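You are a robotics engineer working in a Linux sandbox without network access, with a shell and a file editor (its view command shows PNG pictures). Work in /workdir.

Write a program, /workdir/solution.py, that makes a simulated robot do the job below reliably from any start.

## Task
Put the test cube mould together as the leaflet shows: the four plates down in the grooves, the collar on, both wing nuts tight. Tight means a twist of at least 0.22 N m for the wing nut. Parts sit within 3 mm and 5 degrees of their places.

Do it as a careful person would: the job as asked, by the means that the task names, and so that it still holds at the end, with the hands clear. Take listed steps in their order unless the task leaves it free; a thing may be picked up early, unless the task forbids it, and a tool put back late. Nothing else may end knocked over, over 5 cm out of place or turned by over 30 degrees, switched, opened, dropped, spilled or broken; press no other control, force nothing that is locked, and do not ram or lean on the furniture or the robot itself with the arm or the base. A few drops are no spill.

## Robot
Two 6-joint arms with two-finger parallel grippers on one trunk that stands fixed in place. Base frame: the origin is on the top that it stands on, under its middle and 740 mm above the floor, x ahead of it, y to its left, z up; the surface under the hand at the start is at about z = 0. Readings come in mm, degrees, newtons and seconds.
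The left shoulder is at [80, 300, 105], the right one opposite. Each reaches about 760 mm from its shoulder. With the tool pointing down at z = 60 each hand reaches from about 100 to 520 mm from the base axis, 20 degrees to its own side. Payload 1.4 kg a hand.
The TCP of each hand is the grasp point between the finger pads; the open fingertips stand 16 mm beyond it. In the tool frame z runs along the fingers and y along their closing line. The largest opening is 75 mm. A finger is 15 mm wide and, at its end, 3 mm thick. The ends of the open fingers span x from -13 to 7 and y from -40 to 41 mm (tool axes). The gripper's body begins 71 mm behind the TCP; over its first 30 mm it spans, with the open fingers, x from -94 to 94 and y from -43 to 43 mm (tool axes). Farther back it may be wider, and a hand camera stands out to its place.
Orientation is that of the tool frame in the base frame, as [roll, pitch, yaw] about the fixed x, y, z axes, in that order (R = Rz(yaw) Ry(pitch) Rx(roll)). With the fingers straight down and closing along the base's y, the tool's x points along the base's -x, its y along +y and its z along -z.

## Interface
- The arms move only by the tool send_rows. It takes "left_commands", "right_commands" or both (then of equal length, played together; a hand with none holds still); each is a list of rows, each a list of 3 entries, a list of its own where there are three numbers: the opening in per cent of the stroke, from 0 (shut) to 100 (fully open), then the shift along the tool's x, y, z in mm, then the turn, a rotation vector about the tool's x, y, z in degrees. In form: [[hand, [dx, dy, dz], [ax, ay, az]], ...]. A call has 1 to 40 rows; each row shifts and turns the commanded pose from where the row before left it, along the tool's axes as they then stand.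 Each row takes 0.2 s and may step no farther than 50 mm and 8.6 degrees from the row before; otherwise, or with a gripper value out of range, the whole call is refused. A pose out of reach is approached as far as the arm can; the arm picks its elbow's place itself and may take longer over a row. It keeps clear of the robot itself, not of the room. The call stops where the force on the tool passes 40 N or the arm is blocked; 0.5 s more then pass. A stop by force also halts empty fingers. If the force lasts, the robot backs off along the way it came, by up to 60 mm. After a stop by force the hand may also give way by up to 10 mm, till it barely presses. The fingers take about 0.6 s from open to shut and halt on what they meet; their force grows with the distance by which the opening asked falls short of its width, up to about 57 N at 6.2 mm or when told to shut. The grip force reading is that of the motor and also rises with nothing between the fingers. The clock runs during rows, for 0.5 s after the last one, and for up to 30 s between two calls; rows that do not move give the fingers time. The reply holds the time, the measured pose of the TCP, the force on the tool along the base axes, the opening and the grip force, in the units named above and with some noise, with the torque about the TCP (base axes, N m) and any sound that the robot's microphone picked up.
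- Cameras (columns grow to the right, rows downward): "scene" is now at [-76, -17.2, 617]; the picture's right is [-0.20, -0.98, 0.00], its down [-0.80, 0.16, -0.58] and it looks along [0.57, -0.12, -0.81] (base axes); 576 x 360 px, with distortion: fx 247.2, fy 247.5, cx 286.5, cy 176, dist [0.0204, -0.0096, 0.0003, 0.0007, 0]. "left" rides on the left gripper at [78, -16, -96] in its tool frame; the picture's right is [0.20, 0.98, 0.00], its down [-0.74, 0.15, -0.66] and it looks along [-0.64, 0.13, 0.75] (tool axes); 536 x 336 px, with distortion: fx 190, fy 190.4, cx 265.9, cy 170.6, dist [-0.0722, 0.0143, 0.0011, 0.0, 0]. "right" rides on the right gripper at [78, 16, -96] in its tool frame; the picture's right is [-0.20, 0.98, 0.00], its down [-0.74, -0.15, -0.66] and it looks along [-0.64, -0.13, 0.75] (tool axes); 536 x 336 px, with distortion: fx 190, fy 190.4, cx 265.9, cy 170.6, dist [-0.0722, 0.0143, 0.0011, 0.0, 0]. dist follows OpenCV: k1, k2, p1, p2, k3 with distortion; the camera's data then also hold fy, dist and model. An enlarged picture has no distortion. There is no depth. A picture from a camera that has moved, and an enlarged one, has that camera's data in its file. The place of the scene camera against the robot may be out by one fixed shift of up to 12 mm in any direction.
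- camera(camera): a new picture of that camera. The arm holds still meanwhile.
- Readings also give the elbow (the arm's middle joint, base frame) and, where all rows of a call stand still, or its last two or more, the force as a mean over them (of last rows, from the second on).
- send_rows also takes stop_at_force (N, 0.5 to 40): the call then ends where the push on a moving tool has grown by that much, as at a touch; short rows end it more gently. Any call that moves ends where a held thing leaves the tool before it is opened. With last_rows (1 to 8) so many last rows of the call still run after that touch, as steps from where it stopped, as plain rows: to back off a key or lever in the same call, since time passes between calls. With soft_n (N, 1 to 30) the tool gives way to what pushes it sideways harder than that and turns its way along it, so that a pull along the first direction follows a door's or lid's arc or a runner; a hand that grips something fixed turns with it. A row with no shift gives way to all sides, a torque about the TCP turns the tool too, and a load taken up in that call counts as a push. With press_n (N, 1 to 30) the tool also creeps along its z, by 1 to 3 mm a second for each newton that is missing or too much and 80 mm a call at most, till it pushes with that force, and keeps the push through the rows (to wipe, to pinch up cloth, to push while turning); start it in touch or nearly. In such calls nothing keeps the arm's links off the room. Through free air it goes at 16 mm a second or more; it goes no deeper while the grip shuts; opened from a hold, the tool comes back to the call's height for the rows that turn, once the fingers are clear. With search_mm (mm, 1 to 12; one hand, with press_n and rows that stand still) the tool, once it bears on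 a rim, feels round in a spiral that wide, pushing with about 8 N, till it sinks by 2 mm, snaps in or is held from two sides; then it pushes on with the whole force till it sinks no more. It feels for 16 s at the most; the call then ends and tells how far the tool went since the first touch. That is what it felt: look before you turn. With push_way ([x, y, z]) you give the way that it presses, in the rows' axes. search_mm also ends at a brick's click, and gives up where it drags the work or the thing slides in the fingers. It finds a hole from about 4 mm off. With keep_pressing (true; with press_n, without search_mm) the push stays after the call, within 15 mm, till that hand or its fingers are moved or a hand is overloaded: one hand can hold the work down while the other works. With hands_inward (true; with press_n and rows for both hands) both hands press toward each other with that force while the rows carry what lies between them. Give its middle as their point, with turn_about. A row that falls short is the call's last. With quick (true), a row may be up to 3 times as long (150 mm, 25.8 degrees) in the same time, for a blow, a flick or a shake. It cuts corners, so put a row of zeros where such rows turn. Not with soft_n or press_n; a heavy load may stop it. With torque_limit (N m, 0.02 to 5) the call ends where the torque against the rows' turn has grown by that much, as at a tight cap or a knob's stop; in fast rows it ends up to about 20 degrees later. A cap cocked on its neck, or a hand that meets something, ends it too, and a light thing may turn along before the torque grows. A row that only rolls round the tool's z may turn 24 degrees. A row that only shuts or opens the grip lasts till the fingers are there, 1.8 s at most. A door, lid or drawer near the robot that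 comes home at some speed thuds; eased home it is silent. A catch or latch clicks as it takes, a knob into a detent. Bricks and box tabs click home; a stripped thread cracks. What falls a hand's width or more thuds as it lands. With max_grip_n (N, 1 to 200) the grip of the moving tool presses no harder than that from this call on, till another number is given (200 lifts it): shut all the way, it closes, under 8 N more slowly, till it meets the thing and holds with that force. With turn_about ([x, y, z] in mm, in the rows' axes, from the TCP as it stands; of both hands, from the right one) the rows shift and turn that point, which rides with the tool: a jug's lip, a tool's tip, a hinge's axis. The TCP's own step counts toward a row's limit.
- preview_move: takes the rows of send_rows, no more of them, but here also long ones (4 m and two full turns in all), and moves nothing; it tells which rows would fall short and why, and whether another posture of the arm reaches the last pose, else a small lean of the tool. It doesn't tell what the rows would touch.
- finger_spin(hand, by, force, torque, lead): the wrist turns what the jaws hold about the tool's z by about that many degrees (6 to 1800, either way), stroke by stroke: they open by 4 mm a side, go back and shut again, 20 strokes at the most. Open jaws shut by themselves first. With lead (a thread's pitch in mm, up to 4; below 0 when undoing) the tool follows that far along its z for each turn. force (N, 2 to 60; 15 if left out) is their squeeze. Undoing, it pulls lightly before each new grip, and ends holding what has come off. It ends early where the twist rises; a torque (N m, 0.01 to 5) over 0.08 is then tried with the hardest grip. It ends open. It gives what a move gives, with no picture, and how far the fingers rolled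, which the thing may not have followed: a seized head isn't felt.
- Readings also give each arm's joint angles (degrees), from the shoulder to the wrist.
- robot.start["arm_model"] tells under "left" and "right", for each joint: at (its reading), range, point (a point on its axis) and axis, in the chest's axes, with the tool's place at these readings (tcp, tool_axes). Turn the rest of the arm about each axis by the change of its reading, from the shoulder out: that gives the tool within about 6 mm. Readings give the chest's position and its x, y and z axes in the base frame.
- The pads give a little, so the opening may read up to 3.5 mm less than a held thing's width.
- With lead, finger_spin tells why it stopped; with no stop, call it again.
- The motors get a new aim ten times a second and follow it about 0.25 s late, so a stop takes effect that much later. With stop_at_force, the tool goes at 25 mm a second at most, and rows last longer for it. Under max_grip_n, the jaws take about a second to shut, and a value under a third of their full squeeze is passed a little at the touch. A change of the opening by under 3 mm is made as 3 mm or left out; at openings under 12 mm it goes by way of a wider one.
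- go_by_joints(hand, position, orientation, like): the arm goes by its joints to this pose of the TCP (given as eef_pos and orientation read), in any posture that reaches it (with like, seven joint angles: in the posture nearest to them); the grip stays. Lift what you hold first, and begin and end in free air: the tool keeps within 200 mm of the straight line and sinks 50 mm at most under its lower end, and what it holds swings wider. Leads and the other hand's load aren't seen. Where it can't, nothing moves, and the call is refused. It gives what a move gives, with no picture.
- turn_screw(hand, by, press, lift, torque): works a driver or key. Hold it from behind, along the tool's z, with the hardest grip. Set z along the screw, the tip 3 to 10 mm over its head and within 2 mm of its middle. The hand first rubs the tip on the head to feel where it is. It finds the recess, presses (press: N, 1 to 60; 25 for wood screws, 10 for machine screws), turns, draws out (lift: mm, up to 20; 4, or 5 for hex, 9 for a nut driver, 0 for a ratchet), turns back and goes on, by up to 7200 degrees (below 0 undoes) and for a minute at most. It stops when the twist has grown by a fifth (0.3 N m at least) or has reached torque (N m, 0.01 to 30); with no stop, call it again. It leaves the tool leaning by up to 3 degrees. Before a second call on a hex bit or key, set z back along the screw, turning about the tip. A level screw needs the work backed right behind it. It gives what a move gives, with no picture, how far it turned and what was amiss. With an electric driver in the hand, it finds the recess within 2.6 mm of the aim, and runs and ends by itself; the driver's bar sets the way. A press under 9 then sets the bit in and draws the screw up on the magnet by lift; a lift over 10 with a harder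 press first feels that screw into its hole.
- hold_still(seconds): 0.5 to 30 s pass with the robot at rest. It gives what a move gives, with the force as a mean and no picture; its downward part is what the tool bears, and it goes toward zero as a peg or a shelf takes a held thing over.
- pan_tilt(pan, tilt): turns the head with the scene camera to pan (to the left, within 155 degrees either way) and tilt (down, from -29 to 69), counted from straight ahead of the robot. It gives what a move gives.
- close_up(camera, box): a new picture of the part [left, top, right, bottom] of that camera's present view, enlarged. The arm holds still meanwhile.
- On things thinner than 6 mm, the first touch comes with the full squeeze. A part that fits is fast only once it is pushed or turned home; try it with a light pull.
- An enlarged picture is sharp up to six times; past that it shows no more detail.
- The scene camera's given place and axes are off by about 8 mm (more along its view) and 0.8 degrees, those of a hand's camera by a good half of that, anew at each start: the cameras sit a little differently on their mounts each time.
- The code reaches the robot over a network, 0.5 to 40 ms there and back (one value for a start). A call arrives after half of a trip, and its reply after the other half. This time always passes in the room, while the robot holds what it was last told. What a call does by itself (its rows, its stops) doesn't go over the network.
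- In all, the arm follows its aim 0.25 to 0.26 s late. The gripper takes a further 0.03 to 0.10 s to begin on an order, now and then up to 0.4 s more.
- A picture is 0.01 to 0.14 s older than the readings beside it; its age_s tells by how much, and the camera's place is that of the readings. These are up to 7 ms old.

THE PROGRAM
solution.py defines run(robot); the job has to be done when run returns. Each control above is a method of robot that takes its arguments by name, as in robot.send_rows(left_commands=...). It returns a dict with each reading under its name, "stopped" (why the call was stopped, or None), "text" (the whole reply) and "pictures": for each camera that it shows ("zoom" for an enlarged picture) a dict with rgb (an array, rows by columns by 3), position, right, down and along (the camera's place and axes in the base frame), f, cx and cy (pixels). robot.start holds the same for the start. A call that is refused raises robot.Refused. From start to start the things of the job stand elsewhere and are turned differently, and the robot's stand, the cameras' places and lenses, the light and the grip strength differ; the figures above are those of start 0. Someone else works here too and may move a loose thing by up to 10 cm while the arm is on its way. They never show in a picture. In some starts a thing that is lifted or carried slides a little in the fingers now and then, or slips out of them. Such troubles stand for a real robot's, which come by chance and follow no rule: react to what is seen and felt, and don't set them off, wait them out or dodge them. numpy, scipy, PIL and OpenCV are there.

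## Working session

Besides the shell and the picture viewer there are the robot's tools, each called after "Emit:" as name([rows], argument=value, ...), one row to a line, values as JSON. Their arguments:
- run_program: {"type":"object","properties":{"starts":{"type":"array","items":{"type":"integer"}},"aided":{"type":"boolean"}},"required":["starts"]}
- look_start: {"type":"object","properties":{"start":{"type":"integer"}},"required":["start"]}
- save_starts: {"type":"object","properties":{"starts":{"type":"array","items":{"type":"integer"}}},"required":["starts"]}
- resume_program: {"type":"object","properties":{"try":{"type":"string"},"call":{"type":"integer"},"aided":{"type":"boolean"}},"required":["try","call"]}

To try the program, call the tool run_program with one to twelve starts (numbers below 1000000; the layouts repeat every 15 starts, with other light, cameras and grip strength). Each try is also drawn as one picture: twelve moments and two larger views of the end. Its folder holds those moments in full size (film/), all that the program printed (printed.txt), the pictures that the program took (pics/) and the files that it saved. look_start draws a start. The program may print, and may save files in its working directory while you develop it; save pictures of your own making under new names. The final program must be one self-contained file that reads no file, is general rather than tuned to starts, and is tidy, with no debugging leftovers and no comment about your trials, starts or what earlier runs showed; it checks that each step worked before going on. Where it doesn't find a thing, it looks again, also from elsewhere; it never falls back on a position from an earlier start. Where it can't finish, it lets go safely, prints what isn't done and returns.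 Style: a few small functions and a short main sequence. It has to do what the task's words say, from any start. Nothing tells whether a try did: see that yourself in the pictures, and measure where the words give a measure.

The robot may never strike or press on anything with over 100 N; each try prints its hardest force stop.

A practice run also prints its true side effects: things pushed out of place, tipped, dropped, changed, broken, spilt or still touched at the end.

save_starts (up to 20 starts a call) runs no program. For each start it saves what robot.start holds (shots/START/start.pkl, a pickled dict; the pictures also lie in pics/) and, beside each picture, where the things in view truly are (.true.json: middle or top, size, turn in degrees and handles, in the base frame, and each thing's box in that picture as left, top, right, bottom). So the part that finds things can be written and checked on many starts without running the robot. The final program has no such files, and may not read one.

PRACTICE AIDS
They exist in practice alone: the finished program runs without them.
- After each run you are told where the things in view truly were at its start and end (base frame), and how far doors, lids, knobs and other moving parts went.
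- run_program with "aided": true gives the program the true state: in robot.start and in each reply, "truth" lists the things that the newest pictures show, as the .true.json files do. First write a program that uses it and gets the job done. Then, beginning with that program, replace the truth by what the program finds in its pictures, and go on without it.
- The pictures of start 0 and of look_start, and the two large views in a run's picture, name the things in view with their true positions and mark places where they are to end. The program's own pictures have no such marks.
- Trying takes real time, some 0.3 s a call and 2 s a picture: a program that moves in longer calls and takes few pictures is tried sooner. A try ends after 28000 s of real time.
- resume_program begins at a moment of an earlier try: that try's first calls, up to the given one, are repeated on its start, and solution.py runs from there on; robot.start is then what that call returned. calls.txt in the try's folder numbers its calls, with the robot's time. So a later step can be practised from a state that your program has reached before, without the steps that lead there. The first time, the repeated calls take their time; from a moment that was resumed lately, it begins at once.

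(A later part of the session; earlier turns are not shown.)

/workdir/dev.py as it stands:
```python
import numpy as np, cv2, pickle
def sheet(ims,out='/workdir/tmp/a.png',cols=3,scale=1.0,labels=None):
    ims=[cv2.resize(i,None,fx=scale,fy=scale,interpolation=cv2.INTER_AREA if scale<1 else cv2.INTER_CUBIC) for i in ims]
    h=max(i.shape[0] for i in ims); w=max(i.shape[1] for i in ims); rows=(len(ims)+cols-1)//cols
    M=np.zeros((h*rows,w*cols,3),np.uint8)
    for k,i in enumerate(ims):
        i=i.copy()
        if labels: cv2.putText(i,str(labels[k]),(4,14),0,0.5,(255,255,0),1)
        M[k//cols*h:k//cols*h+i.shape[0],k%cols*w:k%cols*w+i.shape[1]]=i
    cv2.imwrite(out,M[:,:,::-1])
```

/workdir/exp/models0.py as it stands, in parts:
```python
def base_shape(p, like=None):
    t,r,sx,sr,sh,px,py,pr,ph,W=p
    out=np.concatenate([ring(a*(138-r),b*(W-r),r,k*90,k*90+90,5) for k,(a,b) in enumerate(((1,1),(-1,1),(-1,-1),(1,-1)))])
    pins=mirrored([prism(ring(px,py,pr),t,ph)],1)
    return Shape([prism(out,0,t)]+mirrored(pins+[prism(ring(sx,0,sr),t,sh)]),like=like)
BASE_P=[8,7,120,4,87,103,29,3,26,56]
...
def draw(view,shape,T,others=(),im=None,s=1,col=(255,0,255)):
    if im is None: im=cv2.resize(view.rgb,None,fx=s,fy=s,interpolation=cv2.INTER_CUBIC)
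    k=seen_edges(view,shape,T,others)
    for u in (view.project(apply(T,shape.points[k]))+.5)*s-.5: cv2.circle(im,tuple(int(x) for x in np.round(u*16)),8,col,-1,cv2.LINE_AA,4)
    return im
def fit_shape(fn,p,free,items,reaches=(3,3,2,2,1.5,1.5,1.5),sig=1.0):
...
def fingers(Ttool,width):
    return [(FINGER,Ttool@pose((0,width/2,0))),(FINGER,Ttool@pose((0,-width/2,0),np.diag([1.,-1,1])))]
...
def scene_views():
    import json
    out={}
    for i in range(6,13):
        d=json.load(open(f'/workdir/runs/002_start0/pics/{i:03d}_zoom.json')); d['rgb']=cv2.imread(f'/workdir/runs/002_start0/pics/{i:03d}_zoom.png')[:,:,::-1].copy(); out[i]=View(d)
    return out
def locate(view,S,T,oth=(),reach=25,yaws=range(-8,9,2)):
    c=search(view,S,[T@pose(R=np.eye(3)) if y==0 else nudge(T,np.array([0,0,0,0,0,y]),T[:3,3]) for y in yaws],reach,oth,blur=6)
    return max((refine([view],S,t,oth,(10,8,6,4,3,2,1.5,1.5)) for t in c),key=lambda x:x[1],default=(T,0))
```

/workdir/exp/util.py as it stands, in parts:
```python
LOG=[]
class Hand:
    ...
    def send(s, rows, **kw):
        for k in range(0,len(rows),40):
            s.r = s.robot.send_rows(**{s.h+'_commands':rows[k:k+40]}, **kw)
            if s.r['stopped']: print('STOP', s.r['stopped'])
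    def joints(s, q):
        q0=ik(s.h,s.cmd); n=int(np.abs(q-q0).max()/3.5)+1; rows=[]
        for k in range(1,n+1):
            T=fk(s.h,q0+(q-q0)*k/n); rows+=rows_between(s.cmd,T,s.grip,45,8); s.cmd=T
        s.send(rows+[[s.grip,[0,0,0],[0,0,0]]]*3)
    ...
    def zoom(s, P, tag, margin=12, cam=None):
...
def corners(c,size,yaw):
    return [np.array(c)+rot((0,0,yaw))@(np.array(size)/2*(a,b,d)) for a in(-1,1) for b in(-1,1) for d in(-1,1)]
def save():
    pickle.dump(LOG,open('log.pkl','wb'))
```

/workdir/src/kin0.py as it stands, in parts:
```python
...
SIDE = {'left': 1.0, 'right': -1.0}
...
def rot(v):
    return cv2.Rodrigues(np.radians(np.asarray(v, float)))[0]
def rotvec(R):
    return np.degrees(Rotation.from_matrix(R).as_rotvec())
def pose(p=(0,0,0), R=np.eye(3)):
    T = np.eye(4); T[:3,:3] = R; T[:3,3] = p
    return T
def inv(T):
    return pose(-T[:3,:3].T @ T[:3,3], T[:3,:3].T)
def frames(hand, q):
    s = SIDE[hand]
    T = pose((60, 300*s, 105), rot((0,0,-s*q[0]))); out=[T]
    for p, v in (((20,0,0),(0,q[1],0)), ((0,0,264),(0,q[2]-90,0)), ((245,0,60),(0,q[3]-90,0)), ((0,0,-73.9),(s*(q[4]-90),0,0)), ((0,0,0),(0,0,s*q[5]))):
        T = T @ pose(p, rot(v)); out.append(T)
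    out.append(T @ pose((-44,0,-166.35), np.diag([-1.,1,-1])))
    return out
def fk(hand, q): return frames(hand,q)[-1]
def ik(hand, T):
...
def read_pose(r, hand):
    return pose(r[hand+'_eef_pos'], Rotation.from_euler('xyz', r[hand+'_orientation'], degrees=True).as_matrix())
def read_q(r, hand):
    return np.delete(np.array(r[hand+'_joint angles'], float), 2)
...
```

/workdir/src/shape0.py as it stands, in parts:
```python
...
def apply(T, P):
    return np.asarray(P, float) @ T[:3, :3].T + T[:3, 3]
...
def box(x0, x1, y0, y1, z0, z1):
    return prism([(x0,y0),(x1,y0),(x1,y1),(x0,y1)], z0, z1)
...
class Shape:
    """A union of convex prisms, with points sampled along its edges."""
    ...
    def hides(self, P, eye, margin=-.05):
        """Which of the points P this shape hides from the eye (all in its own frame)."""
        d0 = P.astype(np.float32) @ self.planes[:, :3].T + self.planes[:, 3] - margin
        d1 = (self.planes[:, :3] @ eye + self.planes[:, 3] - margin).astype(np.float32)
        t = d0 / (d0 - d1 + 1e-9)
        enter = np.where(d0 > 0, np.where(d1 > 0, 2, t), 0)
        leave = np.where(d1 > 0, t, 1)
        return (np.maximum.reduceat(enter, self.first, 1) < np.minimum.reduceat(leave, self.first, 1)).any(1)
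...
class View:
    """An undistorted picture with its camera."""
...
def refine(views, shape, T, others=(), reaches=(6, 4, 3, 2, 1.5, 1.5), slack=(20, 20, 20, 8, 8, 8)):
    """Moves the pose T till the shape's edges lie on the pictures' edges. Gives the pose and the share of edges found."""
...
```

View /workdir/tmp/a.png

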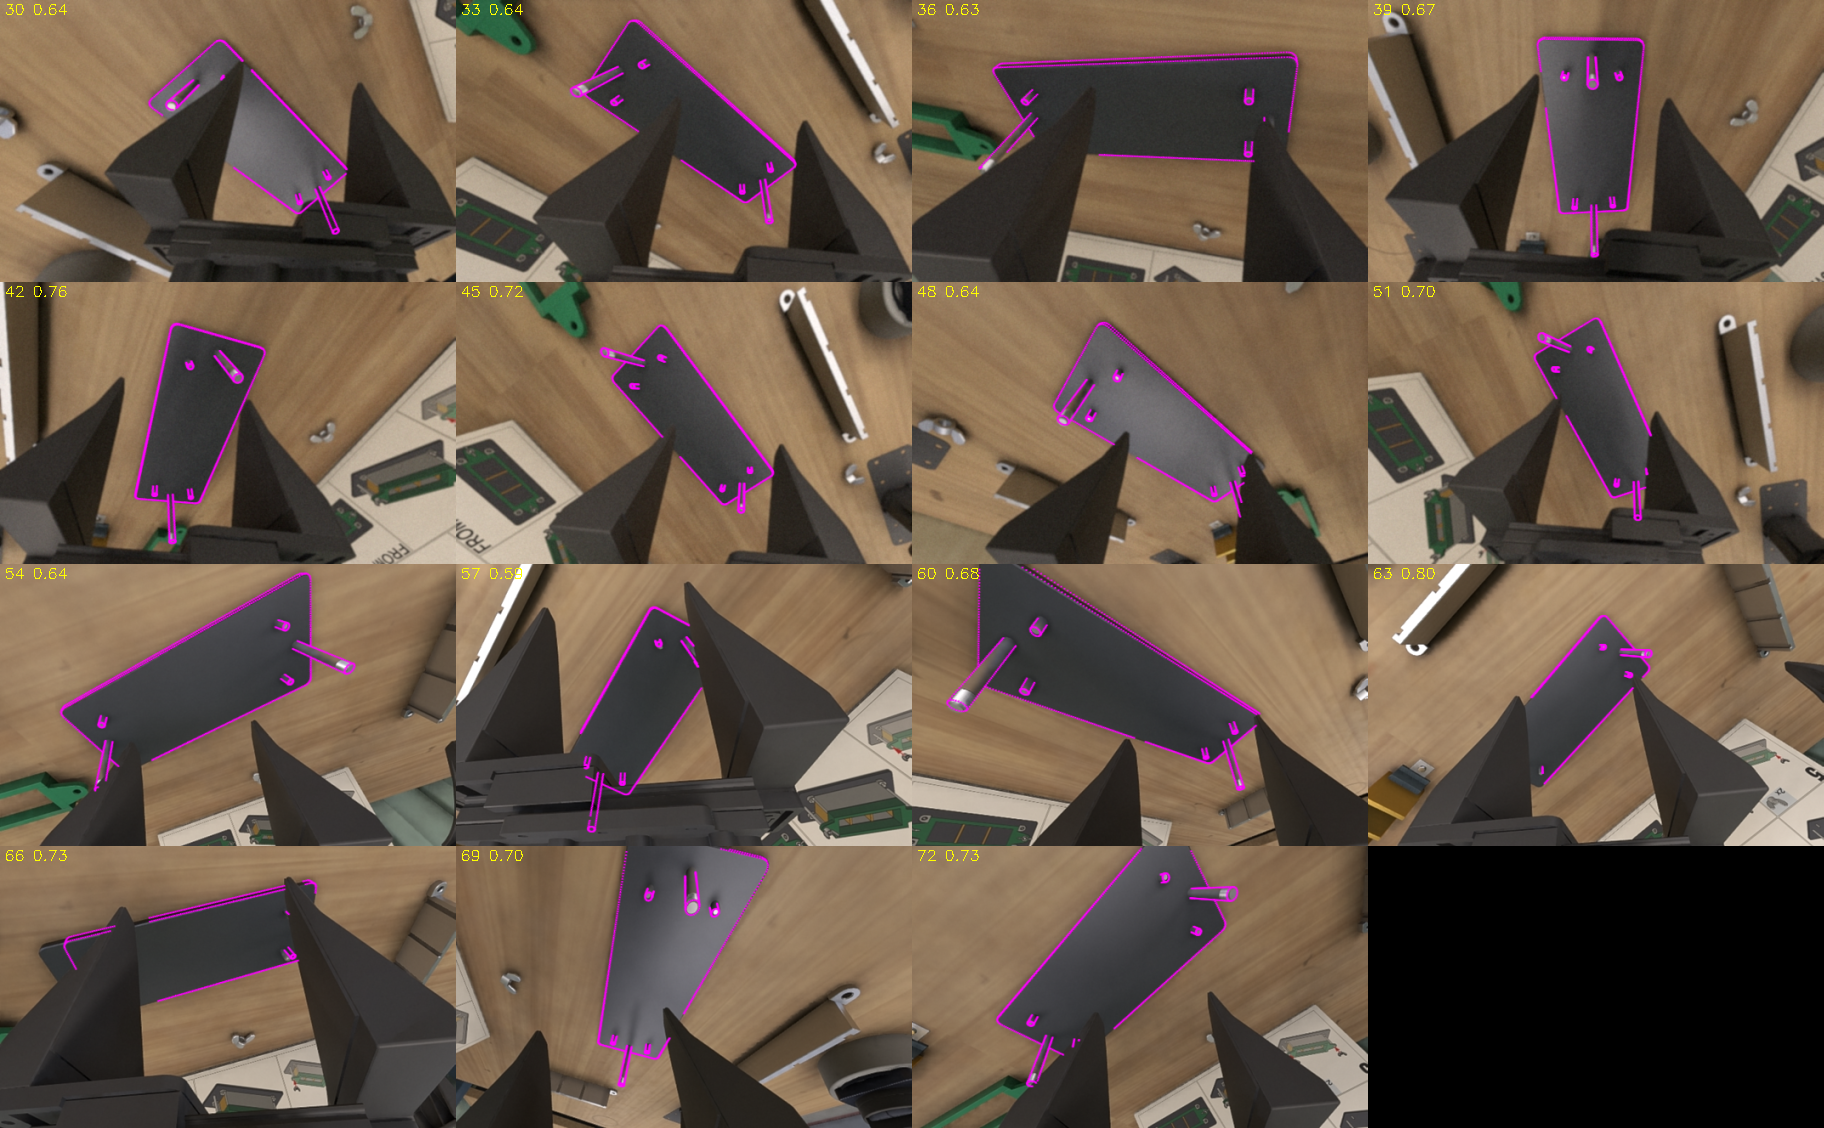

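```bash
cd /workdir; cat > exp/f2.py <<'E'
from dev import *
for f in ('src/kin0.py','src/shape0.py','exp/models0.py'): exec(open('/workdir/'+f).read())
L=pickle.load(open('runs/006_start0/log.pkl','rb'))
SV=scene_views()
Ts=pickle.load(open('tmp/baseT.pkl','rb'))
B=[l for l in L if l['tag']=='base']
T0=pose((312,25,0),rot((0,0,99)))
items=[[View(l['pic']),T,fingers(read_pose(l['r'],l['hand']),75)+[(Shape([box(-94,6,-70,70,-100,-62)]),read_pose(l['r'],l['hand']))]] for l,T in zip(B,Ts)]
good=[k for k in range(44) if k+30 not in (41,65,66,70,73)]
S=base_shape(BASE_P)
sv=[SV[6],locate(SV[6],S,T0)[0],()]
p=fit_shape(base_shape,BASE_P,range(10),[items[k] for k in good]+[sv]*1)
S=base_shape(p)
res=[]
for k in good:
    v,T,o=items[k]; T,sc=refine([v],S,T,o); l=B[k]
    Tr=read_pose(l['r'],l['hand']); Tt=T0@inv(T)@Tr
    res.append((l['hand'],read_q(l['r'],l['hand']),ik(l['hand'],Tr),Tr,Tt,sc,ik(l['hand'],l['cmd'])))
    print(k+30,l['hand'][0],f'{sc:.2f}',res[-1][1],'dp',Tt[:3,3]-Tr[:3,3],'dr',rotvec(Tt[:3,:3]@Tr[:3,:3].T),'lag',res[-1][2]-res[-1][6])
pickle.dump(res,open('tmp/res.pkl','wb'))
sheet([draw(sv[0],S,refine([sv[0]],S,sv[1])[0],s=2)])
E
python3 - < exp/f2.py | sed 's/  */ /g'
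```

```text
params [4.59, 8.72, 120.29, 3.57, 84.91, 103.41, 29.55, 2.56, 21.25, 55.78] 
 sd [0.06 0.1 0.03 0.01 0.1 0.03 0.03 0.02 0.08 0.02]
30 l 0.77 [ 48.7 11.1 95.1 63.2 116. -81.4] dp [ 7.88 5.83 -11.7 ] dr [2.19 3.39 0.03] lag [ 0.28 -0.22 0.52 0.02 -0.51 0.48]
31 l 0.75 [ 39.9 16. 80.3 83.5 93.1 -25.8] dp [ 8.15 7.25 -4.83] dr [ 0.98 3.03 -0.1 ] lag [ 0.38 -0.6 0.72 -0.55 0.65 -0.85]
32 l 0.78 [59. 4.1 93.5 71.7 88.3 41.3] dp [ 9.84 14.75 -8.66] dr [ 2.53 2.14 -0.15] lag [ 0.26 -0.35 0.46 0.22 0.51 -0.73]
33 l 0.73 [52.1 13.5 83.7 79.2 79.4 95.1] dp [ 2.98 12.18 -8.75] dr [ 2.6 1.93 -0.11] lag [ 0.48 -0.48 0.48 -0.19 0.89 -0.77]
34 l 0.72 [ 36.9 6.2 89.7 65.4 77.5 112.3] dp [ 0.47 8.08 -13.31] dr [ 2.25 2.72 -0.23] lag [ 0.22 0.1 -0.01 0.8 0.6 -1.1 ]
35 l 0.76 [ 46.7 17.6 80.7 71.7 102.2 -76. ] dp [ 7.22 5.11 -9.77] dr [ 2.19 3.19 -0.1 ] lag [ 0.37 -0.39 0.54 -0.46 -0.15 0.69]
36 l 0.80 [ 46.4 -6. 108.6 64.2 85. 36.6] dp [ 6.15 12.85 -8.38] dr [ 1.85 2.39 -0.36] lag [ 0.37 -0.09 0.16 0.47 0.72 -0.61]
37 l 0.74 [ 50.7 15.4 84.9 71.6 67.1 100.9] dp [ 5.28 13.14 -9.93] dr [2.31 2.03 0.12] lag [ 0.22 -0.4 0.34 -0.1 0.79 -0.89]
38 l 0.72 [42.2 13.5 89.6 71.5 75.3 43.4] dp [ 5.23 10.76 -7.54] dr [ 1.73 2.56 -0.09] lag [ 0.34 0.09 0.08 0.45 -0.44 0.43]
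39 l 0.70 [ 46.2 10.2 91.6 81.4 100.3 -44.5] dp [ 7.45 6.08 -6.17] dr [1.44 2.69 0.46] lag [ 0.31 0.06 0.2 -0.24 -0.33 0.6 ]
40 l 0.77 [ 62.4 13.2 91.1 61.5 85.7 105.9] dp [ 6.9 18.16 -9.55] dr [ 2.61 2.46 -0.52] lag [ 0.28 -0.38 0.38 0.41 0.54 -0.5 ]
42 l 0.78 [ 54.3 9.3 92.7 82.8 99.2 -22. ] dp [ 8.47 7.84 -4.84] dr [1.81 2.27 0.46] lag [ 0.34 -0.37 0.51 -0.43 -0.43 0.56]
43 l 0.81 [ 54.8 -10. 98.8 75.9 88.3 44.6] dp [ 7.89 12.96 -8.43] dr [ 2.43 2.24 -0.14] lag [ 0.24 -0.2 0.12 0.57 0.37 -0.89]
44 l 0.72 [ 44.3 10.4 87.7 77.5 101.8 -58.3] dp [ 5.17 4.74 -7.48] dr [ 1.57 2.94 -0.18] lag [ 0.43 -0.68 0.81 -0.55 -0.49 0.35]
45 l 0.77 [37.7 0.5 96.8 72.7 70.4 88.3] dp [ 0.43 9.45 -8.43] dr [ 1.85 2.24 -0.23] lag [ 0.14 -0.04 0.11 0.56 0.46 -0.76]
46 l 0.75 [ 46.6 19.6 68. 80. 89.8 -78.9] dp [ 6.07 3.74 -9.64] dr [ 2.46 3. -0.22] lag [ 0.28 -0.46 0.44 -0.41 -0.35 0.57]
47 l 0.77 [ 41.5 12.8 87.5 80.8 87.5 -15.4] dp [ 7.22 7.3 -5.3 ] dr [ 1.24 2.44 -0.06] lag [ 0.33 0. -0.04 0.02 0.74 -0.99]
48 l 0.72 [ 41.2 13.2 83.7 74. 88.2 -97.1] dp [ 3.83 2.31 -9.2 ] dr [ 1.97 3.25 -0.38] lag [ 0.46 -0.34 0.24 0.35 -0.21 0.4 ]
49 l 0.76 [ 45.3 9.2 100.7 53.1 75.2 108. ] dp [ 2.6 12.6 -12.87] dr [ 2.51 2.19 -0.01] lag [ 0.26 -0.42 0.79 0.01 0.77 -0.84]
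50 l 0.75 [50.7 6.4 96.4 71.5 97.7 1.7] dp [12.64 10.65 0.48] dr [1.93 5.37 0.3 ] lag [ 0.31 -0.43 0.69 -0.56 -0.47 0.38]
51 l 0.75 [ 41. 4.5 102.7 54.3 70.8 104.5] dp [ 0.23 10.75 -12.06] dr [ 2.03 2.21 -0.34] lag [ 0.24 -0. -0.02 0.75 0.61 -1.3 ]
52 r 0.85 [67.1 8.1 92.2 76. 98.8 44.6] dp [-1.87 21. -5.77] dr [ 2.59 -1.5 2.62] lag [ 0.08 -0.06 0.21 0.29 -0.53 -0.78]
53 r 0.80 [57.9 21.1 72.6 77.3 85.1 54. ] dp [ 0.14 18.52 -5.04] dr [ 2.86 -2.94 2.75] lag [ 0.03 -0.48 0.53 -0.22 0.49 -0.59]
54 r 0.74 [45.4 20.2 78.9 73.4 85.3 51.5] dp [ 4.21 14.44 -6.09] dr [ 2.05 -3.48 2.5 ] lag [ 0.03 -0.22 0.5 0.17 -0.18 0.24]
55 r 0.79 [40.1 23.5 69.5 76.1 72.7 75.3] dp [ 1.76 10.52 -5.51] dr [ 2.29 -4.6 2.59] lag [-0.04 -0.44 0.56 -0.39 0.59 -1.01]
56 r 0.81 [ 56.6 19.5 70.4 76.6 90.2 -83.7] dp [-13.03 17.45 -3.02] dr [ 1.9 -3.6 2.13] lag [-0.09 -0.32 0.63 -0.4 -0.72 0.04]
57 r 0.79 [ 60.7 27.3 71.9 71.3 69.6 106.3] dp [23.39 7.31 30.89] dr [5.59 7.48 2.24] lag [-0.01 -0.55 0.76 0.2 0.51 -0.73]
58 r 0.79 [ 41.7 21. 72. 82.1 91.8 -86.6] dp [-9.48 17.01 -4.83] dr [ 1.17 -3.82 2.68] lag [ 0.03 -0.08 0.38 -0.26 -0.64 0.2 ]
59 r 0.76 [ 61.5 15.7 80. 76.4 103.3 -95.8] dp [-15.5 15.58 -6.16] dr [ 2.03 -3.1 2.46] lag [-0.07 -0.38 0.63 0.12 -0.66 -0.11]
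60 r 0.76 [52.7 17.1 84.1 69.3 81.7 -1.3] dp [-2.98 21.62 -4.93] dr [ 2.36 -3.38 2.88] lag [ 0.06 -0.59 0.45 0.31 0.31 -1.12]
61 r 0.75 [ 40.5 14.6 84.5 76.5 75. -11.3] dp [ 5.92 20.35 0.03] dr [ 1.18 -0.84 2.4 ] lag [-0.16 -0.07 0.44 -0.42 0.39 -0.13]
62 r 0.85 [63.1 3.2 92.6 79. 99.7 34.2] dp [-0.18 21.25 -5.23] dr [ 2.43 -1.71 2.36] lag [-0.22 -0.63 0.74 -0.59 -0.64 -0.96]
63 r 0.84 [44.2 22.7 72.1 79.9 66.7 73. ] dp [ 0.52 11.99 -8.97] dr [ 2.92 -4.27 2.57] lag [ 0.11 -0.44 0.44 0.3 0.67 -1. ]
64 r 0.78 [ 43.8 14.5 76.4 79.4 78.7 -101.2] dp [-12.27 16.44 -1.47] dr [ 1.39 -4.77 2.44] lag [-0.14 -0.05 0.26 -0.08 -0.78 -0.05]
67 r 0.75 [ 58.7 10.4 93.6 61.4 96.1 -31.9] dp [-7.31 21.49 -3.51] dr [ 1.96 -2.85 2.35] lag [-0.11 -0.59 0.68 0.05 -0.51 0.24]
68 r 0.77 [51.7 29.9 74. 80. 66.1 60.9] dp [27.04 17.59 36.98] dr [ 1.31 11.99 2.05] lag [ 0.07 -0.61 0.74 -0.32 0.74 -0.85]
69 r 0.74 [ 43.3 16.3 77.9 72.9 84.4 -73. ] dp [-9.01 18.41 -2.74] dr [ 1.27 -3.97 2.46] lag [ 0. -0.02 0.23 0.44 -0.34 0.45]
71 r 0.76 [ 54.9 18.6 80.1 74.6 99.6 -99.8] dp [-15.08 15.87 -4.63] dr [ 1.71 -3.75 2.55] lag [ 0.05 -0.42 0.38 0.25 -0.61 0.29]
72 r 0.76 [44.2 31.8 63.6 76.8 81.8 66.5] dp [ 2.41 12.57 -5.88] dr [ 2.3 -3.92 2.78] lag [ 0.09 -0.3 0.12 0.08 0.58 -0.86]
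```

```bash
cd /workdir; cat > exp/f3.py <<'E'
from dev import *
from scipy.optimize import least_squares
for f in ('src/kin0.py','src/shape0.py'): exec(open('/workdir/'+f).read())
res=pickle.load(open('tmp/res.pkl','rb'))
def grav(h,q):
    F=frames(h,q); s=SIDE[h]
    m=[0,1.5,1.0,.45,.4,.8]; c=[(0,0,0),(0,0,130),(125,0,55),(20,0,-40),(0,0,-30),(-10,0,-90)]
    ax=[(0,0,-s),(0,1,0),(0,1,0),(0,1,0),(s,0,0),(0,0,s)]
    return np.array([sum(np.cross(apply(F[k],c[k])-F[j][:3,3],(0,0,-9.8e-3*m[k])) for k in range(j,6))@(F[j][:3,:3]@ax[j]) for j in range(6)])
for h in SIDE:
    R=[r for r in res if r[0]==h]
    G=np.array([grav(h,r[2]) for r in R]); print(h,'torque',G.mean(0),G.std(0))
    for mode in ('off','off+cam','off+cam+sag','off+cam+sag+play'):
        def f(x):
            out=[]
            for r,g in zip(R,G):
                q=r[2]+x[:6]+('sag' in mode)*x[12:18]*g+('play' in mode)*x[18:24]*np.tanh(g/.1)
                T=fk(h,q)
                if 'cam' in mode: T=T@pose(x[6:9],rot(x[9:12]))
                T=pose(x[24:27]+(312,25,0),rot((0,0,x[27])))@pose((-312,-25,0))@T
                out.append(np.r_[(T[:3,3]-r[4][:3,3])/1.0,rotvec(T[:3,:3]@r[4][:3,:3].T)/.3])
            return np.r_[np.ravel(out),x/np.r_[[3]*6,[5]*3,[.5]*3,[.2,.2,.2,1,1,1],[.5]*6,.5,.5,2,.5]]
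        s=least_squares(f,np.zeros(28),loss='soft_l1'); e=s.fun[:-28].reshape(-1,6)*[1,1,1,.3,.3,.3]
        print(mode,'mad',np.median(np.abs(e),0)*1.48,'\n   ',s.x)
E
python3 - < exp/f3.py | sed 's/  */ /g'
```

```text
left torque [ 0. 7.05 5.67 0.33 0.04 -0. ] [0. 1.05 0.23 0.24 0.22 0.01]
off mad [2.5 3.6 1.54 0.35 0.69 0.2 ] 
 [-1.77 1.51 0.35 1.31 -0.38 0.59 0. 0. -0. -0. -0. -0. 0. -0. 0. -0. -0. -0. 0. 0. 0. 0. 0. 0. 1.35 -0.86 1.17 -2.52]
off+cam mad [0.77 1.18 0.96 0.22 0.29 0.19] 
 [-1.63 1.7 -1.11 2.8 -0.65 -0.96 -3.5 4.81 4.48 0.07 -0.38 -0. -0. -0. 0. 0. 0. -0. 0. -0. -0. 0. -0. 0. 1.08 -0.68 0.9 -0.75]
off+cam+sag mad [0.96 1.26 0.51 0.22 0.22 0.16] 
 [-1.64 2.03 -1.34 2.57 -0.62 -0.86 -3.19 4.5 6.56 0.16 -0.18 -0. -0. -0.05 0.03 0.75 0.7 0.22 -0. 0. 0. 0. 0. -0. 0.84 -0.56 2.78 -0.87]
off+cam+sag+play mad [1.1 1.16 0.46 0.21 0.19 0.17] 
 [-1.63 1.99 -1.32 2.51 -0.61 -0.82 -3.04 4.49 6.47 0.17 -0.15 -0. 0. -0.05 0.04 0.6 0.42 0.12 0. 0.05 -0.03 0.09 0.12 0.35 0.85 -0.57 2.93 -0.9 ]
right torque [ 0. 8.4 5.62 0.31 0.08 -0. ] [0. 1.01 0.12 0.14 0.2 0.01]
off mad [10.89 2.52 1.38 0.3 0.54 0.14] 
 [ 1.64 0.12 -2.24 -1.45 0.37 -3.78 -0. -0. -0. -0. -0. -0. 0. -0. 0. 0. 0. -0. -0. 0. 0. -0. -0. -0. -0.1 0. -14.98 -2.73]
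off+cam mad [1.81 0.8 1.32 0.11 0.47 0.14] 
 [ 2.13 -1.68 2.04 -4.18 0.83 -2.39 -7.71 3.88 -1.6 -0.14 0.57 -0.08 -0. -0. -0. -0. -0. 0. 0. -0. -0. -0. 0. -0. -0.21 -0.12 -8.66 -1.82]
off+cam+sag mad [1.84 0.76 1.06 0.12 0.49 0.13] 
 [ 2.11 -2.11 1.62 -4.27 0.79 -2.47 -7.7 3.9 -1.19 -0.13 0.6 -0.08 -0. 0.05 0.1 -0.05 0.13 0.01 -0. 0. -0. -0. 0. -0. -0.19 -0.1 -7.89 -1.89]
off+cam+sag+play mad [1.75 0.82 1.12 0.13 0.39 0.13] 
 [ 2.12 -2.07 1.59 -4.27 0.82 -2.46 -7.69 3.91 -0.85 -0.14 0.62 -0.08 -0. 0.04 0.1 -0.05 -0.31 0. 0. -0.05 0.04 0.01 0.15 0.01 -0.19 -0.1 -7.67 -1.87]
```

```bash
cd /workdir
cat > exp/f4.py <<'E'
from dev import *
for f in ('src/kin0.py','src/shape0.py','exp/models0.py'): exec(open('/workdir/'+f).read())
C=np.array([[0.2029,-0.7385,-0.643,78.2],[0.9792,0.1527,0.1335,-16.3],[-0.0005,-0.6567,0.7541,-96],[0,0,0,1]])
body=Shape([box(-94,6,-72,72,-100,-60)])
r,a=np.meshgrid(np.arange(80,640,40),np.radians(np.arange(-180,180,8)))
P=np.c_[60+(r*np.cos(a)).ravel(),300+(r*np.sin(a)).ravel(),np.zeros(r.size)]
rng=np.random.default_rng(0); out=[]
for k in range(40000):
    q=np.array([0,rng.uniform(-35,20),rng.uniform(20,110),rng.uniform(40,84),rng.uniform(20,160),rng.uniform(-114,114)])
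    T=fk('left',q); K=T@C
    if T[2,3]<300 or K[2,3]<300 or K[2,2]>-.7: continue
    X=apply(inv(K),P); u=X[:,:2]/np.maximum(X[:,2:],1)
    ok=(np.abs(u[:,0])<1.45)&(np.abs(u[:,1])<.9)&(X[:,2]>0)&(np.linalg.norm(X,axis=1)<1.6*K[2,3])
    for s,To in fingers(T,0)+[(body,T)]: ok&=~s.hides(apply(inv(To),P),apply(inv(To),K[:3,3]),3)
    cov=ok.reshape(r.shape).sum(0)*8
    out.append((np.sqrt(np.minimum(cov,80)).sum(),q,T[:3,3],K[:3,3],K[:3,2],cov))
out.sort(key=lambda x:-x[0])
for zmax in (400,480,700):
  for o in [o for o in out if o[3][2]<zmax][:3]: print(round(o[0]),o[1].round(),o[2].round(),o[3].round(),o[4],o[5])
E
python3 - < exp/f4.py | sed 's/  */ /g'
```

```text
111 [ 0. -22. 105. 66. 40. 65.] [280. 147. 301.] [201. 170. 395.] [ 0.64 -0.16 -0.75] [ 72 112 104 80 88 88 80 72 56 56 40 40 40 40]
110 [ 0. -34. 108. 74. 131. -88.] [240. 442. 301.] [159. 438. 396.] [ 0.65 0.01 -0.76] [80 96 96 96 96 88 72 64 48 48 32 40 48 48]
110 [ 0. -28. 105. 65. 49. 68.] [275. 160. 302.] [189. 164. 393.] [ 0.69 -0.01 -0.72] [ 88 120 128 88 88 88 80 64 56 48 40 40 32 40]
125 [ 0. -13. 87. 80. 55. 101.] [325. 169. 325.] [300. 164. 447.] [ 0.19 0.06 -0.98] [144 168 176 176 168 104 96 80 96 104 112 112 104 80]
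125 [ 0. 5. 76. 74. 42. 102.] [407. 148. 331.] [385. 170. 452.] [ 0.17 -0.15 -0.97] [ 96 120 144 120 104 88 88 80 80 80 72 88 96 88]
125 [ 0. -4. 81. 76. 52. 103.] [375. 164. 330.] [350. 166. 452.] [ 0.19 0. -0.98] [120 168 176 160 112 96 88 88 80 72 88 104 104 104]
125 [ 0. -13. 87. 80. 55. 101.] [325. 169. 325.] [300. 164. 447.] [ 0.19 0.06 -0.98] [144 168 176 176 168 104 96 80 96 104 112 112 104 80]
125 [ 0. -21. 82. 81. 65. 110.] [307. 192. 369.] [270. 172. 487.] [ 0.29 0.18 -0.94] [136 168 168 176 144 96 88 80 80 88 104 112 104 88]
125 [ 0. 5. 76. 74. 42. 102.] [407. 148. 331.] [385. 170. 452.] [ 0.17 -0.15 -0.97] [ 96 120 144 120 104 88 88 80 80 80 72 88 96 88]
```

```bash
cd /workdir; cat > exp/e3.py <<'E'
def run(robot):
    L,R=Hand(robot,'left'),Hand(robot,'right')
    def full(H,tag):
        r=robot.close_up(camera=H.h, box=[0,0,536,336])
        LOG.append(dict(tag=tag,hand=H.h,cam=H.h,r={k:v for k,v in H.r.items() if k not in('pictures','arm_model')},pic=r['pictures']['zoom'],cmd=H.cmd))
    for H in (L,R):
        q=ik(H.h,H.cmd); q[1]=-15; q[2]=85; q[3]=80; H.joints(q)
        H.joints(np.array([-27,-15,85,80,57,103.]))
    for H in (L,R):
        for g in (100,55,20):
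            H.grip=g; H.send([[g,[0,0,0],[0,0,0]]]*5)
            T=read_pose(H.r,H.h); w=g*.75/2+8
            H.zoom([T[:3,:3]@p+T[:3,3] for p in corners((-5,0,2),(24,2*w,30),0)],'finger',6)
        H.grip=0
        for j in (-27,35,-85):
            H.joints(np.array([j,-15,85,80,57,103.])); full(H,'survey')
        H.joints(np.array([-40,-15,85,80,57,103.]))
    LOG.append(dict(tag='C',C={'left':L.C,'right':R.C}))
    save()
E
cat src/kin0.py exp/util.py exp/e3.py > solution.py
```

```text
(no output)
```

Emit:
run_program(starts=[1,2,3,5,6,8,9,10,11,12,13,14])

```text
start 1: the program ran to its end; ended at 68 s after 30 calls; force stops 0; side effects: none; picture: runs/007_start1/film.png
truly, at the start (base frame, mm): mould base middle [350.0, 245.0, 44.0], turned 172.0 degrees; grooved side middle [325.0, 475.0, 25.0], turned -89.0 degrees; grooved side middle [141.0, 479.0, 25.0], turned 9.0 degrees; cross plate middle [235.0, -24.0, 29.0], turned -90.0 degrees; cross plate middle [235.0, -68.0, 29.0], turned -90.0 degrees; cross plate middle [235.0, -112.0, 29.0], turned -90.0 degrees; cross plate middle [235.0, -156.0, 29.0], turned -90.0 degrees; filling collar middle [428.0, 11.0, 10.0], turned -122.0 degrees; wing nut middle [491.0, 385.0, 8.0], turned 50.0 degrees; wing nut middle [437.0, 435.0, 8.0], turned 85.0 degrees; leaflet middle [672.0, 149.0, 133.0], turned -86.0 degrees
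truly, at the end (base frame, mm): mould base middle [350.0, 245.0, 44.0], turned 172.0 degrees; grooved side middle [325.0, 475.0, 25.0], turned -89.0 degrees; grooved side middle [141.0, 479.0, 25.0], turned 9.0 degrees; cross plate middle [235.0, -24.0, 29.0], turned -90.0 degrees; cross plate middle [235.0, -68.0, 29.0], turned -90.0 degrees; cross plate middle [235.0, -112.0, 29.0], turned -90.0 degrees; cross plate middle [235.0, -156.0, 29.0], turned -90.0 degrees; filling collar middle [428.0, 11.0, 10.0], turned -122.0 degrees; wing nut middle [491.0, 385.0, 8.0], turned 50.0 degrees; wing nut middle [437.0, 435.0, 8.0], turned 85.0 degrees

start 2: the program ran to its end; ended at 68 s after 30 calls; force stops 0; side effects: none; picture: runs/007_start2/film.png
truly, at the start (base frame, mm): mould base middle [282.0, 14.0, 44.0], turned 147.0 degrees; grooved side middle [404.0, 270.0, 25.0], turned -120.0 degrees; grooved side middle [177.0, 383.0, 25.0], turned 93.0 degrees; cross plate middle [235.0, -124.0, 29.0], turned -90.0 degrees; cross plate middle [235.0, -168.0, 29.0], turned -90.0 degrees; cross plate middle [235.0, -212.0, 29.0], turned -90.0 degrees; cross plate middle [235.0, -256.0, 29.0], turned -90.0 degrees; filling collar middle [416.0, -217.0, 10.0], turned 18.0 degrees; wing nut middle [266.0, 360.0, 8.0], turned 111.0 degrees; wing nut middle [294.0, 213.0, 8.0], turned -118.0 degrees; leaflet middle [665.0, 217.0, 133.0], turned -87.0 degrees
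truly, at the end (base frame, mm): mould base middle [282.0, 14.0, 44.0], turned 147.0 degrees; grooved side middle [404.0, 270.0, 25.0], turned -120.0 degrees; grooved side middle [177.0, 383.0, 25.0], turned 93.0 degrees; cross plate middle [235.0, -124.0, 29.0], turned -90.0 degrees; cross plate middle [235.0, -168.0, 29.0], turned -90.0 degrees; cross plate middle [235.0, -212.0, 29.0], turned -90.0 degrees; cross plate middle [235.0, -256.0, 29.0], turned -90.0 degrees; filling collar middle [416.0, -217.0, 10.0], turned 18.0 degrees; wing nut middle [266.0, 360.0, 8.0], turned 111.0 degrees; wing nut middle [294.0, 213.0, 8.0], turned -118.0 degrees; leaflet middle [665.0, 217.0, 133.0], turned -87.0 degrees

start 3: the program ran to its end; ended at 67 s after 30 calls; force stops 0; side effects: none; picture: runs/007_start3/film.png
truly, at the start (base frame, mm): mould base middle [166.0, 89.0, 44.0], turned -100.0 degrees; grooved side middle [331.0, 433.0, 25.0], turned -86.0 degrees; grooved side middle [495.0, 287.0, 25.0], turned -79.0 degrees; cross plate middle [235.0, -124.0, 29.0], turned -90.0 degrees; cross plate middle [235.0, -168.0, 29.0], turned -90.0 degrees; cross plate middle [235.0, -212.0, 29.0], turned -90.0 degrees; cross plate middle [235.0, -256.0, 29.0], turned -90.0 degrees; filling collar middle [351.0, 84.0, 10.0], turned -114.0 degrees; wing nut middle [351.0, 257.0, 8.0], turned 131.0 degrees; wing nut middle [196.0, 326.0, 8.0], turned 89.0 degrees; leaflet middle [675.0, 12.0, 133.0], turned -89.0 degrees
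truly, at the end (base frame, mm): mould base middle [166.0, 89.0, 44.0], turned -100.0 degrees; grooved side middle [331.0, 433.0, 25.0], turned -86.0 degrees; grooved side middle [495.0, 287.0, 25.0], turned -79.0 degrees; cross plate middle [235.0, -124.0, 29.0], turned -90.0 degrees; cross plate middle [235.0, -168.0, 29.0], turned -90.0 degrees; cross plate middle [235.0, -212.0, 29.0], turned -90.0 degrees; cross plate middle [235.0, -256.0, 29.0], turned -90.0 degrees; filling collar middle [351.0, 84.0, 10.0], turned -114.0 degrees; wing nut middle [351.0, 257.0, 8.0], turned 131.0 degrees; wing nut middle [196.0, 326.0, 8.0], turned 89.0 degrees

start 5: the program ran to its end; ended at 68 s after 30 calls; force stops 0; side effects: none; picture: runs/007_start5/film.png
truly, at the start (base frame, mm): mould base middle [267.0, 290.0, 44.0], turned -93.0 degrees; grooved side middle [439.0, 664.0, 25.0], turned -116.0 degrees; grooved side middle [31.0, 590.0, 25.0], turned 123.0 degrees; cross plate middle [235.0, 76.0, 29.0], turned -90.0 degrees; cross plate middle [235.0, 32.0, 29.0], turned -90.0 degrees; cross plate middle [235.0, -12.0, 29.0], turned -90.0 degrees; cross plate middle [235.0, -56.0, 29.0], turned -90.0 degrees; filling collar middle [458.0, 122.0, 10.0], turned -72.0 degrees; wing nut middle [410.0, 378.0, 8.0], turned 174.0 degrees; leaflet middle [681.0, 346.0, 133.0], turned -91.0 degrees
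truly, at the end (base frame, mm): mould base middle [267.0, 290.0, 44.0], turned -93.0 degrees; grooved side middle [439.0, 664.0, 25.0], turned -116.0 degrees; grooved side middle [31.0, 590.0, 25.0], turned 123.0 degrees; cross plate middle [235.0, 76.0, 29.0], turned -90.0 degrees; cross plate middle [235.0, 32.0, 29.0], turned -90.0 degrees; cross plate middle [235.0, -12.0, 29.0], turned -90.0 degrees; cross plate middle [235.0, -56.0, 29.0], turned -90.0 degrees; filling collar middle [458.0, 122.0, 10.0], turned -72.0 degrees; wing nut middle [410.0, 378.0, 8.0], turned 174.0 degrees; leaflet middle [681.0, 346.0, 133.0], turned -91.0 degrees

start 6: the program ran to its end; ended at 67 s after 30 calls; force stops 0; side effects: none; picture: runs/007_start6/film.png
truly, at the start (base frame, mm): mould base middle [340.0, -79.0, 44.0], turned 117.0 degrees; grooved side middle [123.0, 98.0, 25.0], turned 134.0 degrees; grooved side middle [0.0, -142.0, 25.0], turned 58.0 degrees; cross plate middle [466.0, -346.0, 29.0], turned -45.0 degrees; cross plate middle [497.0, -377.0, 29.0], turned -45.0 degrees; cross plate middle [528.0, -408.0, 29.0], turned -45.0 degrees; cross plate middle [559.0, -439.0, 29.0], turned -45.0 degrees; filling collar middle [666.0, -278.0, 10.0], turned -73.0 degrees; wing nut middle [221.0, 66.0, 8.0], turned 153.0 degrees; wing nut middle [354.0, 126.0, 8.0], turned -76.0 degrees; leaflet middle [609.0, 149.0, 133.0], turned -44.0 degrees
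truly, at the end (base frame, mm): mould base middle [340.0, -79.0, 44.0], turned 117.0 degrees; grooved side middle [123.0, 98.0, 25.0], turned 134.0 degrees; grooved side middle [0.0, -142.0, 25.0], turned 58.0 degrees; cross plate middle [466.0, -346.0, 29.0], turned -45.0 degrees; cross plate middle [497.0, -377.0, 29.0], turned -45.0 degrees; cross plate middle [528.0, -408.0, 29.0], turned -45.0 degrees; cross plate middle [559.0, -439.0, 29.0], turned -45.0 degrees; filling collar middle [666.0, -278.0, 10.0], turned -73.0 degrees; wing nut middle [221.0, 66.0, 8.0], turned 153.0 degrees; wing nut middle [354.0, 126.0, 8.0], turned -76.0 degrees; leaflet middle [609.0, 149.0, 133.0], turned -44.0 degrees

start 8: the program ran to its end; ended at 70 s after 31 calls; force stops 0; side effects: none; picture: runs/007_start8/film.png
truly, at the start (base frame, mm): mould base middle [337.0, 234.0, 45.0], turned 76.0 degrees; grooved side middle [-89.0, 182.0, 25.0], turned -99.0 degrees; grooved side middle [187.0, -36.0, 25.0], turned 70.0 degrees; cross plate middle [416.0, 395.0, 29.0], turned 45.0 degrees; cross plate middle [448.0, 426.0, 29.0], turned 45.0 degrees; cross plate middle [479.0, 457.0, 29.0], turned 45.0 degrees; cross plate middle [510.0, 489.0, 29.0], turned 45.0 degrees; filling collar middle [273.0, 438.0, 10.0], turned 37.0 degrees; wing nut middle [149.0, 304.0, 8.0], turned -135.0 degrees; leaflet middle [-105.0, 496.0, 133.0], turned 47.0 degrees
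truly, at the end (base frame, mm): mould base middle [337.0, 234.0, 45.0], turned 76.0 degrees; grooved side middle [-89.0, 182.0, 25.0], turned -99.0 degrees; grooved side middle [187.0, -36.0, 25.0], turned 70.0 degrees; cross plate middle [416.0, 395.0, 29.0], turned 45.0 degrees; cross plate middle [448.0, 426.0, 29.0], turned 45.0 degrees; cross plate middle [479.0, 457.0, 29.0], turned 45.0 degrees; cross plate middle [510.0, 489.0, 29.0], turned 45.0 degrees; filling collar middle [273.0, 438.0, 10.0], turned 37.0 degrees; wing nut middle [149.0, 304.0, 8.0], turned -135.0 degrees

start 9: the program ran to its end; ended at 69 s after 30 calls; force stops 0; side effects: none; picture: runs/007_start9/film.png
truly, at the start (base frame, mm): mould base middle [268.0, -175.0, 44.0], turned 13.0 degrees; grooved side middle [333.0, 182.0, 25.0], turned -70.0 degrees; grooved side middle [218.0, 154.0, 25.0], turned -94.0 degrees; cross plate middle [235.0, -324.0, 29.0], turned -90.0 degrees; cross plate middle [235.0, -368.0, 29.0], turned -90.0 degrees; cross plate middle [235.0, -412.0, 29.0], turned -90.0 degrees; cross plate middle [235.0, -456.0, 29.0], turned -90.0 degrees; filling collar middle [446.0, -395.0, 10.0], turned 16.0 degrees; leaflet middle [667.0, -65.0, 133.0], turned -91.0 degrees
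truly, at the end (base frame, mm): mould base middle [268.0, -175.0, 44.0], turned 13.0 degrees; grooved side middle [333.0, 182.0, 25.0], turned -70.0 degrees; grooved side middle [218.0, 154.0, 25.0], turned -94.0 degrees; cross plate middle [235.0, -324.0, 29.0], turned -90.0 degrees; cross plate middle [235.0, -368.0, 29.0], turned -90.0 degrees; cross plate middle [235.0, -412.0, 29.0], turned -90.0 degrees; cross plate middle [235.0, -456.0, 29.0], turned -90.0 degrees; filling collar middle [446.0, -395.0, 10.0], turned 16.0 degrees; wing nut middle [231.0, -46.0, 8.0], turned 67.0 degrees

start 10: the program ran to its end; ended at 68 s after 30 calls; force stops 0; side effects: none; picture: runs/007_start10/film.png
truly, at the start (base frame, mm): mould base middle [279.0, 200.0, 44.0], turned 150.0 degrees; grooved side middle [457.0, 526.0, 25.0], turned -18.0 degrees; grooved side middle [119.0, 533.0, 25.0], turned 26.0 degrees; cross plate middle [235.0, -24.0, 29.0], turned -90.0 degrees; cross plate middle [235.0, -68.0, 29.0], turned -90.0 degrees; cross plate middle [235.0, -112.0, 29.0], turned -90.0 degrees; cross plate middle [235.0, -156.0, 29.0], turned -90.0 degrees; filling collar middle [440.0, -141.0, 10.0], turned -16.0 degrees; wing nut middle [337.0, 417.0, 8.0], turned 7.0 degrees; wing nut middle [316.0, 491.0, 8.0], turned -85.0 degrees; leaflet middle [634.0, 166.0, 133.0], turned -83.0 degrees
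truly, at the end (base frame, mm): mould base middle [279.0, 200.0, 44.0], turned 150.0 degrees; grooved side middle [457.0, 526.0, 25.0], turned -18.0 degrees; grooved side middle [119.0, 533.0, 25.0], turned 26.0 degrees; cross plate middle [235.0, -24.0, 29.0], turned -90.0 degrees; cross plate middle [235.0, -68.0, 29.0], turned -90.0 degrees; cross plate middle [235.0, -112.0, 29.0], turned -90.0 degrees; cross plate middle [235.0, -156.0, 29.0], turned -90.0 degrees; filling collar middle [440.0, -141.0, 10.0], turned -16.0 degrees; wing nut middle [337.0, 417.0, 8.0], turned 7.0 degrees; wing nut middle [316.0, 491.0, 8.0], turned -85.0 degrees; leaflet middle [634.0, 166.0, 133.0], turned -83.0 degrees

start 11: the program ran to its end; ended at 68 s after 30 calls; force stops 0; side effects: none; picture: runs/007_start11/film.png
truly, at the start (base frame, mm): mould base middle [369.0, 36.0, 44.0], turned 173.0 degrees; grooved side middle [292.0, 466.0, 25.0], turned 158.0 degrees; grooved side middle [382.0, 251.0, 25.0], turned -167.0 degrees; cross plate middle [235.0, -124.0, 29.0], turned -90.0 degrees; cross plate middle [235.0, -168.0, 29.0], turned -90.0 degrees; cross plate middle [235.0, -212.0, 29.0], turned -90.0 degrees; cross plate middle [235.0, -256.0, 29.0], turned -90.0 degrees; filling collar middle [421.0, -219.0, 10.0], turned 10.0 degrees; wing nut middle [408.0, 346.0, 8.0], turned -86.0 degrees; wing nut middle [223.0, 360.0, 8.0], turned 106.0 degrees; leaflet middle [637.0, 126.0, 133.0], turned -88.0 degrees
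truly, at the end (base frame, mm): mould base middle [369.0, 36.0, 44.0], turned 173.0 degrees; grooved side middle [292.0, 466.0, 25.0], turned 158.0 degrees; grooved side middle [382.0, 251.0, 25.0], turned -167.0 degrees; cross plate middle [235.0, -124.0, 29.0], turned -90.0 degrees; cross plate middle [235.0, -168.0, 29.0], turned -90.0 degrees; cross plate middle [235.0, -212.0, 29.0], turned -90.0 degrees; cross plate middle [235.0, -256.0, 29.0], turned -90.0 degrees; filling collar middle [421.0, -219.0, 10.0], turned 10.0 degrees; wing nut middle [408.0, 346.0, 8.0], turned -86.0 degrees; wing nut middle [223.0, 360.0, 8.0], turned 106.0 degrees; leaflet middle [637.0, 126.0, 133.0], turned -88.0 degrees

start 12: the program ran to its end; ended at 70 s after 31 calls; force stops 0; side effects: none; picture: runs/007_start12/film.png
truly, at the start (base frame, mm): mould base middle [243.0, -132.0, 44.0], turned 174.0 degrees; grooved side middle [307.0, 155.0, 25.0], turned -95.0 degrees; grooved side middle [144.0, 161.0, 25.0], turned -80.0 degrees; cross plate middle [235.0, -324.0, 29.0], turned -90.0 degrees; cross plate middle [235.0, -368.0, 29.0], turned -90.0 degrees; cross plate middle [235.0, -412.0, 29.0], turned -90.0 degrees; cross plate middle [235.0, -456.0, 29.0], turned -90.0 degrees; filling collar middle [463.0, -446.0, 10.0], turned 161.0 degrees; wing nut middle [246.0, 236.0, 8.0], turned -30.0 degrees; wing nut middle [401.0, 8.0, 8.0], turned -110.0 degrees; leaflet middle [607.0, -28.0, 133.0], turned -81.0 degrees
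truly, at the end (base frame, mm): mould base middle [243.0, -132.0, 44.0], turned 174.0 degrees; grooved side middle [307.0, 155.0, 25.0], turned -95.0 degrees; grooved side middle [144.0, 161.0, 25.0], turned -80.0 degrees; cross plate middle [235.0, -324.0, 29.0], turned -90.0 degrees; cross plate middle [235.0, -368.0, 29.0], turned -90.0 degrees; cross plate middle [235.0, -412.0, 29.0], turned -90.0 degrees; cross plate middle [235.0, -456.0, 29.0], turned -90.0 degrees; filling collar middle [463.0, -446.0, 10.0], turned 161.0 degrees; wing nut middle [246.0, 236.0, 8.0], turned -30.0 degrees; wing nut middle [401.0, 8.0, 8.0], turned -110.0 degrees

start 13: the program ran to its end; ended at 68 s after 30 calls; force stops 0; side effects: none; picture: runs/007_start13/film.png
truly, at the start (base frame, mm): mould base middle [208.0, -39.0, 44.0], turned -45.0 degrees; grooved side middle [306.0, 254.0, 25.0], turned -87.0 degrees; grooved side middle [246.0, 295.0, 25.0], turned 99.0 degrees; cross plate middle [235.0, -224.0, 29.0], turned -90.0 degrees; cross plate middle [235.0, -268.0, 29.0], turned -90.0 degrees; cross plate middle [235.0, -312.0, 29.0], turned -90.0 degrees; cross plate middle [235.0, -356.0, 29.0], turned -90.0 degrees; filling collar middle [486.0, -340.0, 10.0], turned 157.0 degrees; wing nut middle [382.0, 296.0, 8.0], turned -174.0 degrees; wing nut middle [414.0, 162.0, 8.0], turned -63.0 degrees; leaflet middle [582.0, -16.0, 133.0], turned -100.0 degrees
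truly, at the end (base frame, mm): mould base middle [208.0, -39.0, 44.0], turned -45.0 degrees; grooved side middle [306.0, 254.0, 25.0], turned -87.0 degrees; grooved side middle [246.0, 295.0, 25.0], turned 99.0 degrees; cross plate middle [235.0, -224.0, 29.0], turned -90.0 degrees; cross plate middle [235.0, -268.0, 29.0], turned -90.0 degrees; cross plate middle [235.0, -312.0, 29.0], turned -90.0 degrees; cross plate middle [235.0, -356.0, 29.0], turned -90.0 degrees; filling collar middle [486.0, -340.0, 10.0], turned 157.0 degrees; wing nut middle [382.0, 296.0, 8.0], turned -174.0 degrees; wing nut middle [414.0, 162.0, 8.0], turned -63.0 degrees

start 14: the program ran to its end; ended at 67 s after 30 calls; force stops 0; side effects: none; picture: runs/007_start14/film.png
truly, at the start (base frame, mm): mould base middle [258.0, -81.0, 44.0], turned 3.0 degrees; grooved side middle [272.0, 29.0, 25.0], turned -11.0 degrees; grooved side middle [333.0, 212.0, 25.0], turned 78.0 degrees; cross plate middle [235.0, -324.0, 29.0], turned -90.0 degrees; cross plate middle [235.0, -368.0, 29.0], turned -90.0 degrees; filling collar middle [455.0, -413.0, 10.0], turned 89.0 degrees; wing nut middle [179.0, 198.0, 8.0], turned -158.0 degrees; wing nut middle [419.0, 174.0, 8.0], turned -34.0 degrees; leaflet middle [593.0, 20.0, 133.0], turned -81.0 degrees
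truly, at the end (base frame, mm): mould base middle [258.0, -81.0, 44.0], turned 3.0 degrees; grooved side middle [272.0, 29.0, 25.0], turned -11.0 degrees; grooved side middle [333.0, 212.0, 25.0], turned 78.0 degrees; cross plate middle [235.0, -324.0, 29.0], turned -90.0 degrees; cross plate middle [235.0, -368.0, 29.0], turned -90.0 degrees; cross plate middle [235.0, -412.0, 29.0], turned -90.0 degrees; cross plate middle [235.0, -456.0, 29.0], turned -90.0 degrees; filling collar middle [455.0, -413.0, 10.0], turned 89.0 degrees; wing nut middle [179.0, 198.0, 8.0], turned -158.0 degrees; wing nut middle [419.0, 174.0, 8.0], turned -34.0 degrees
```

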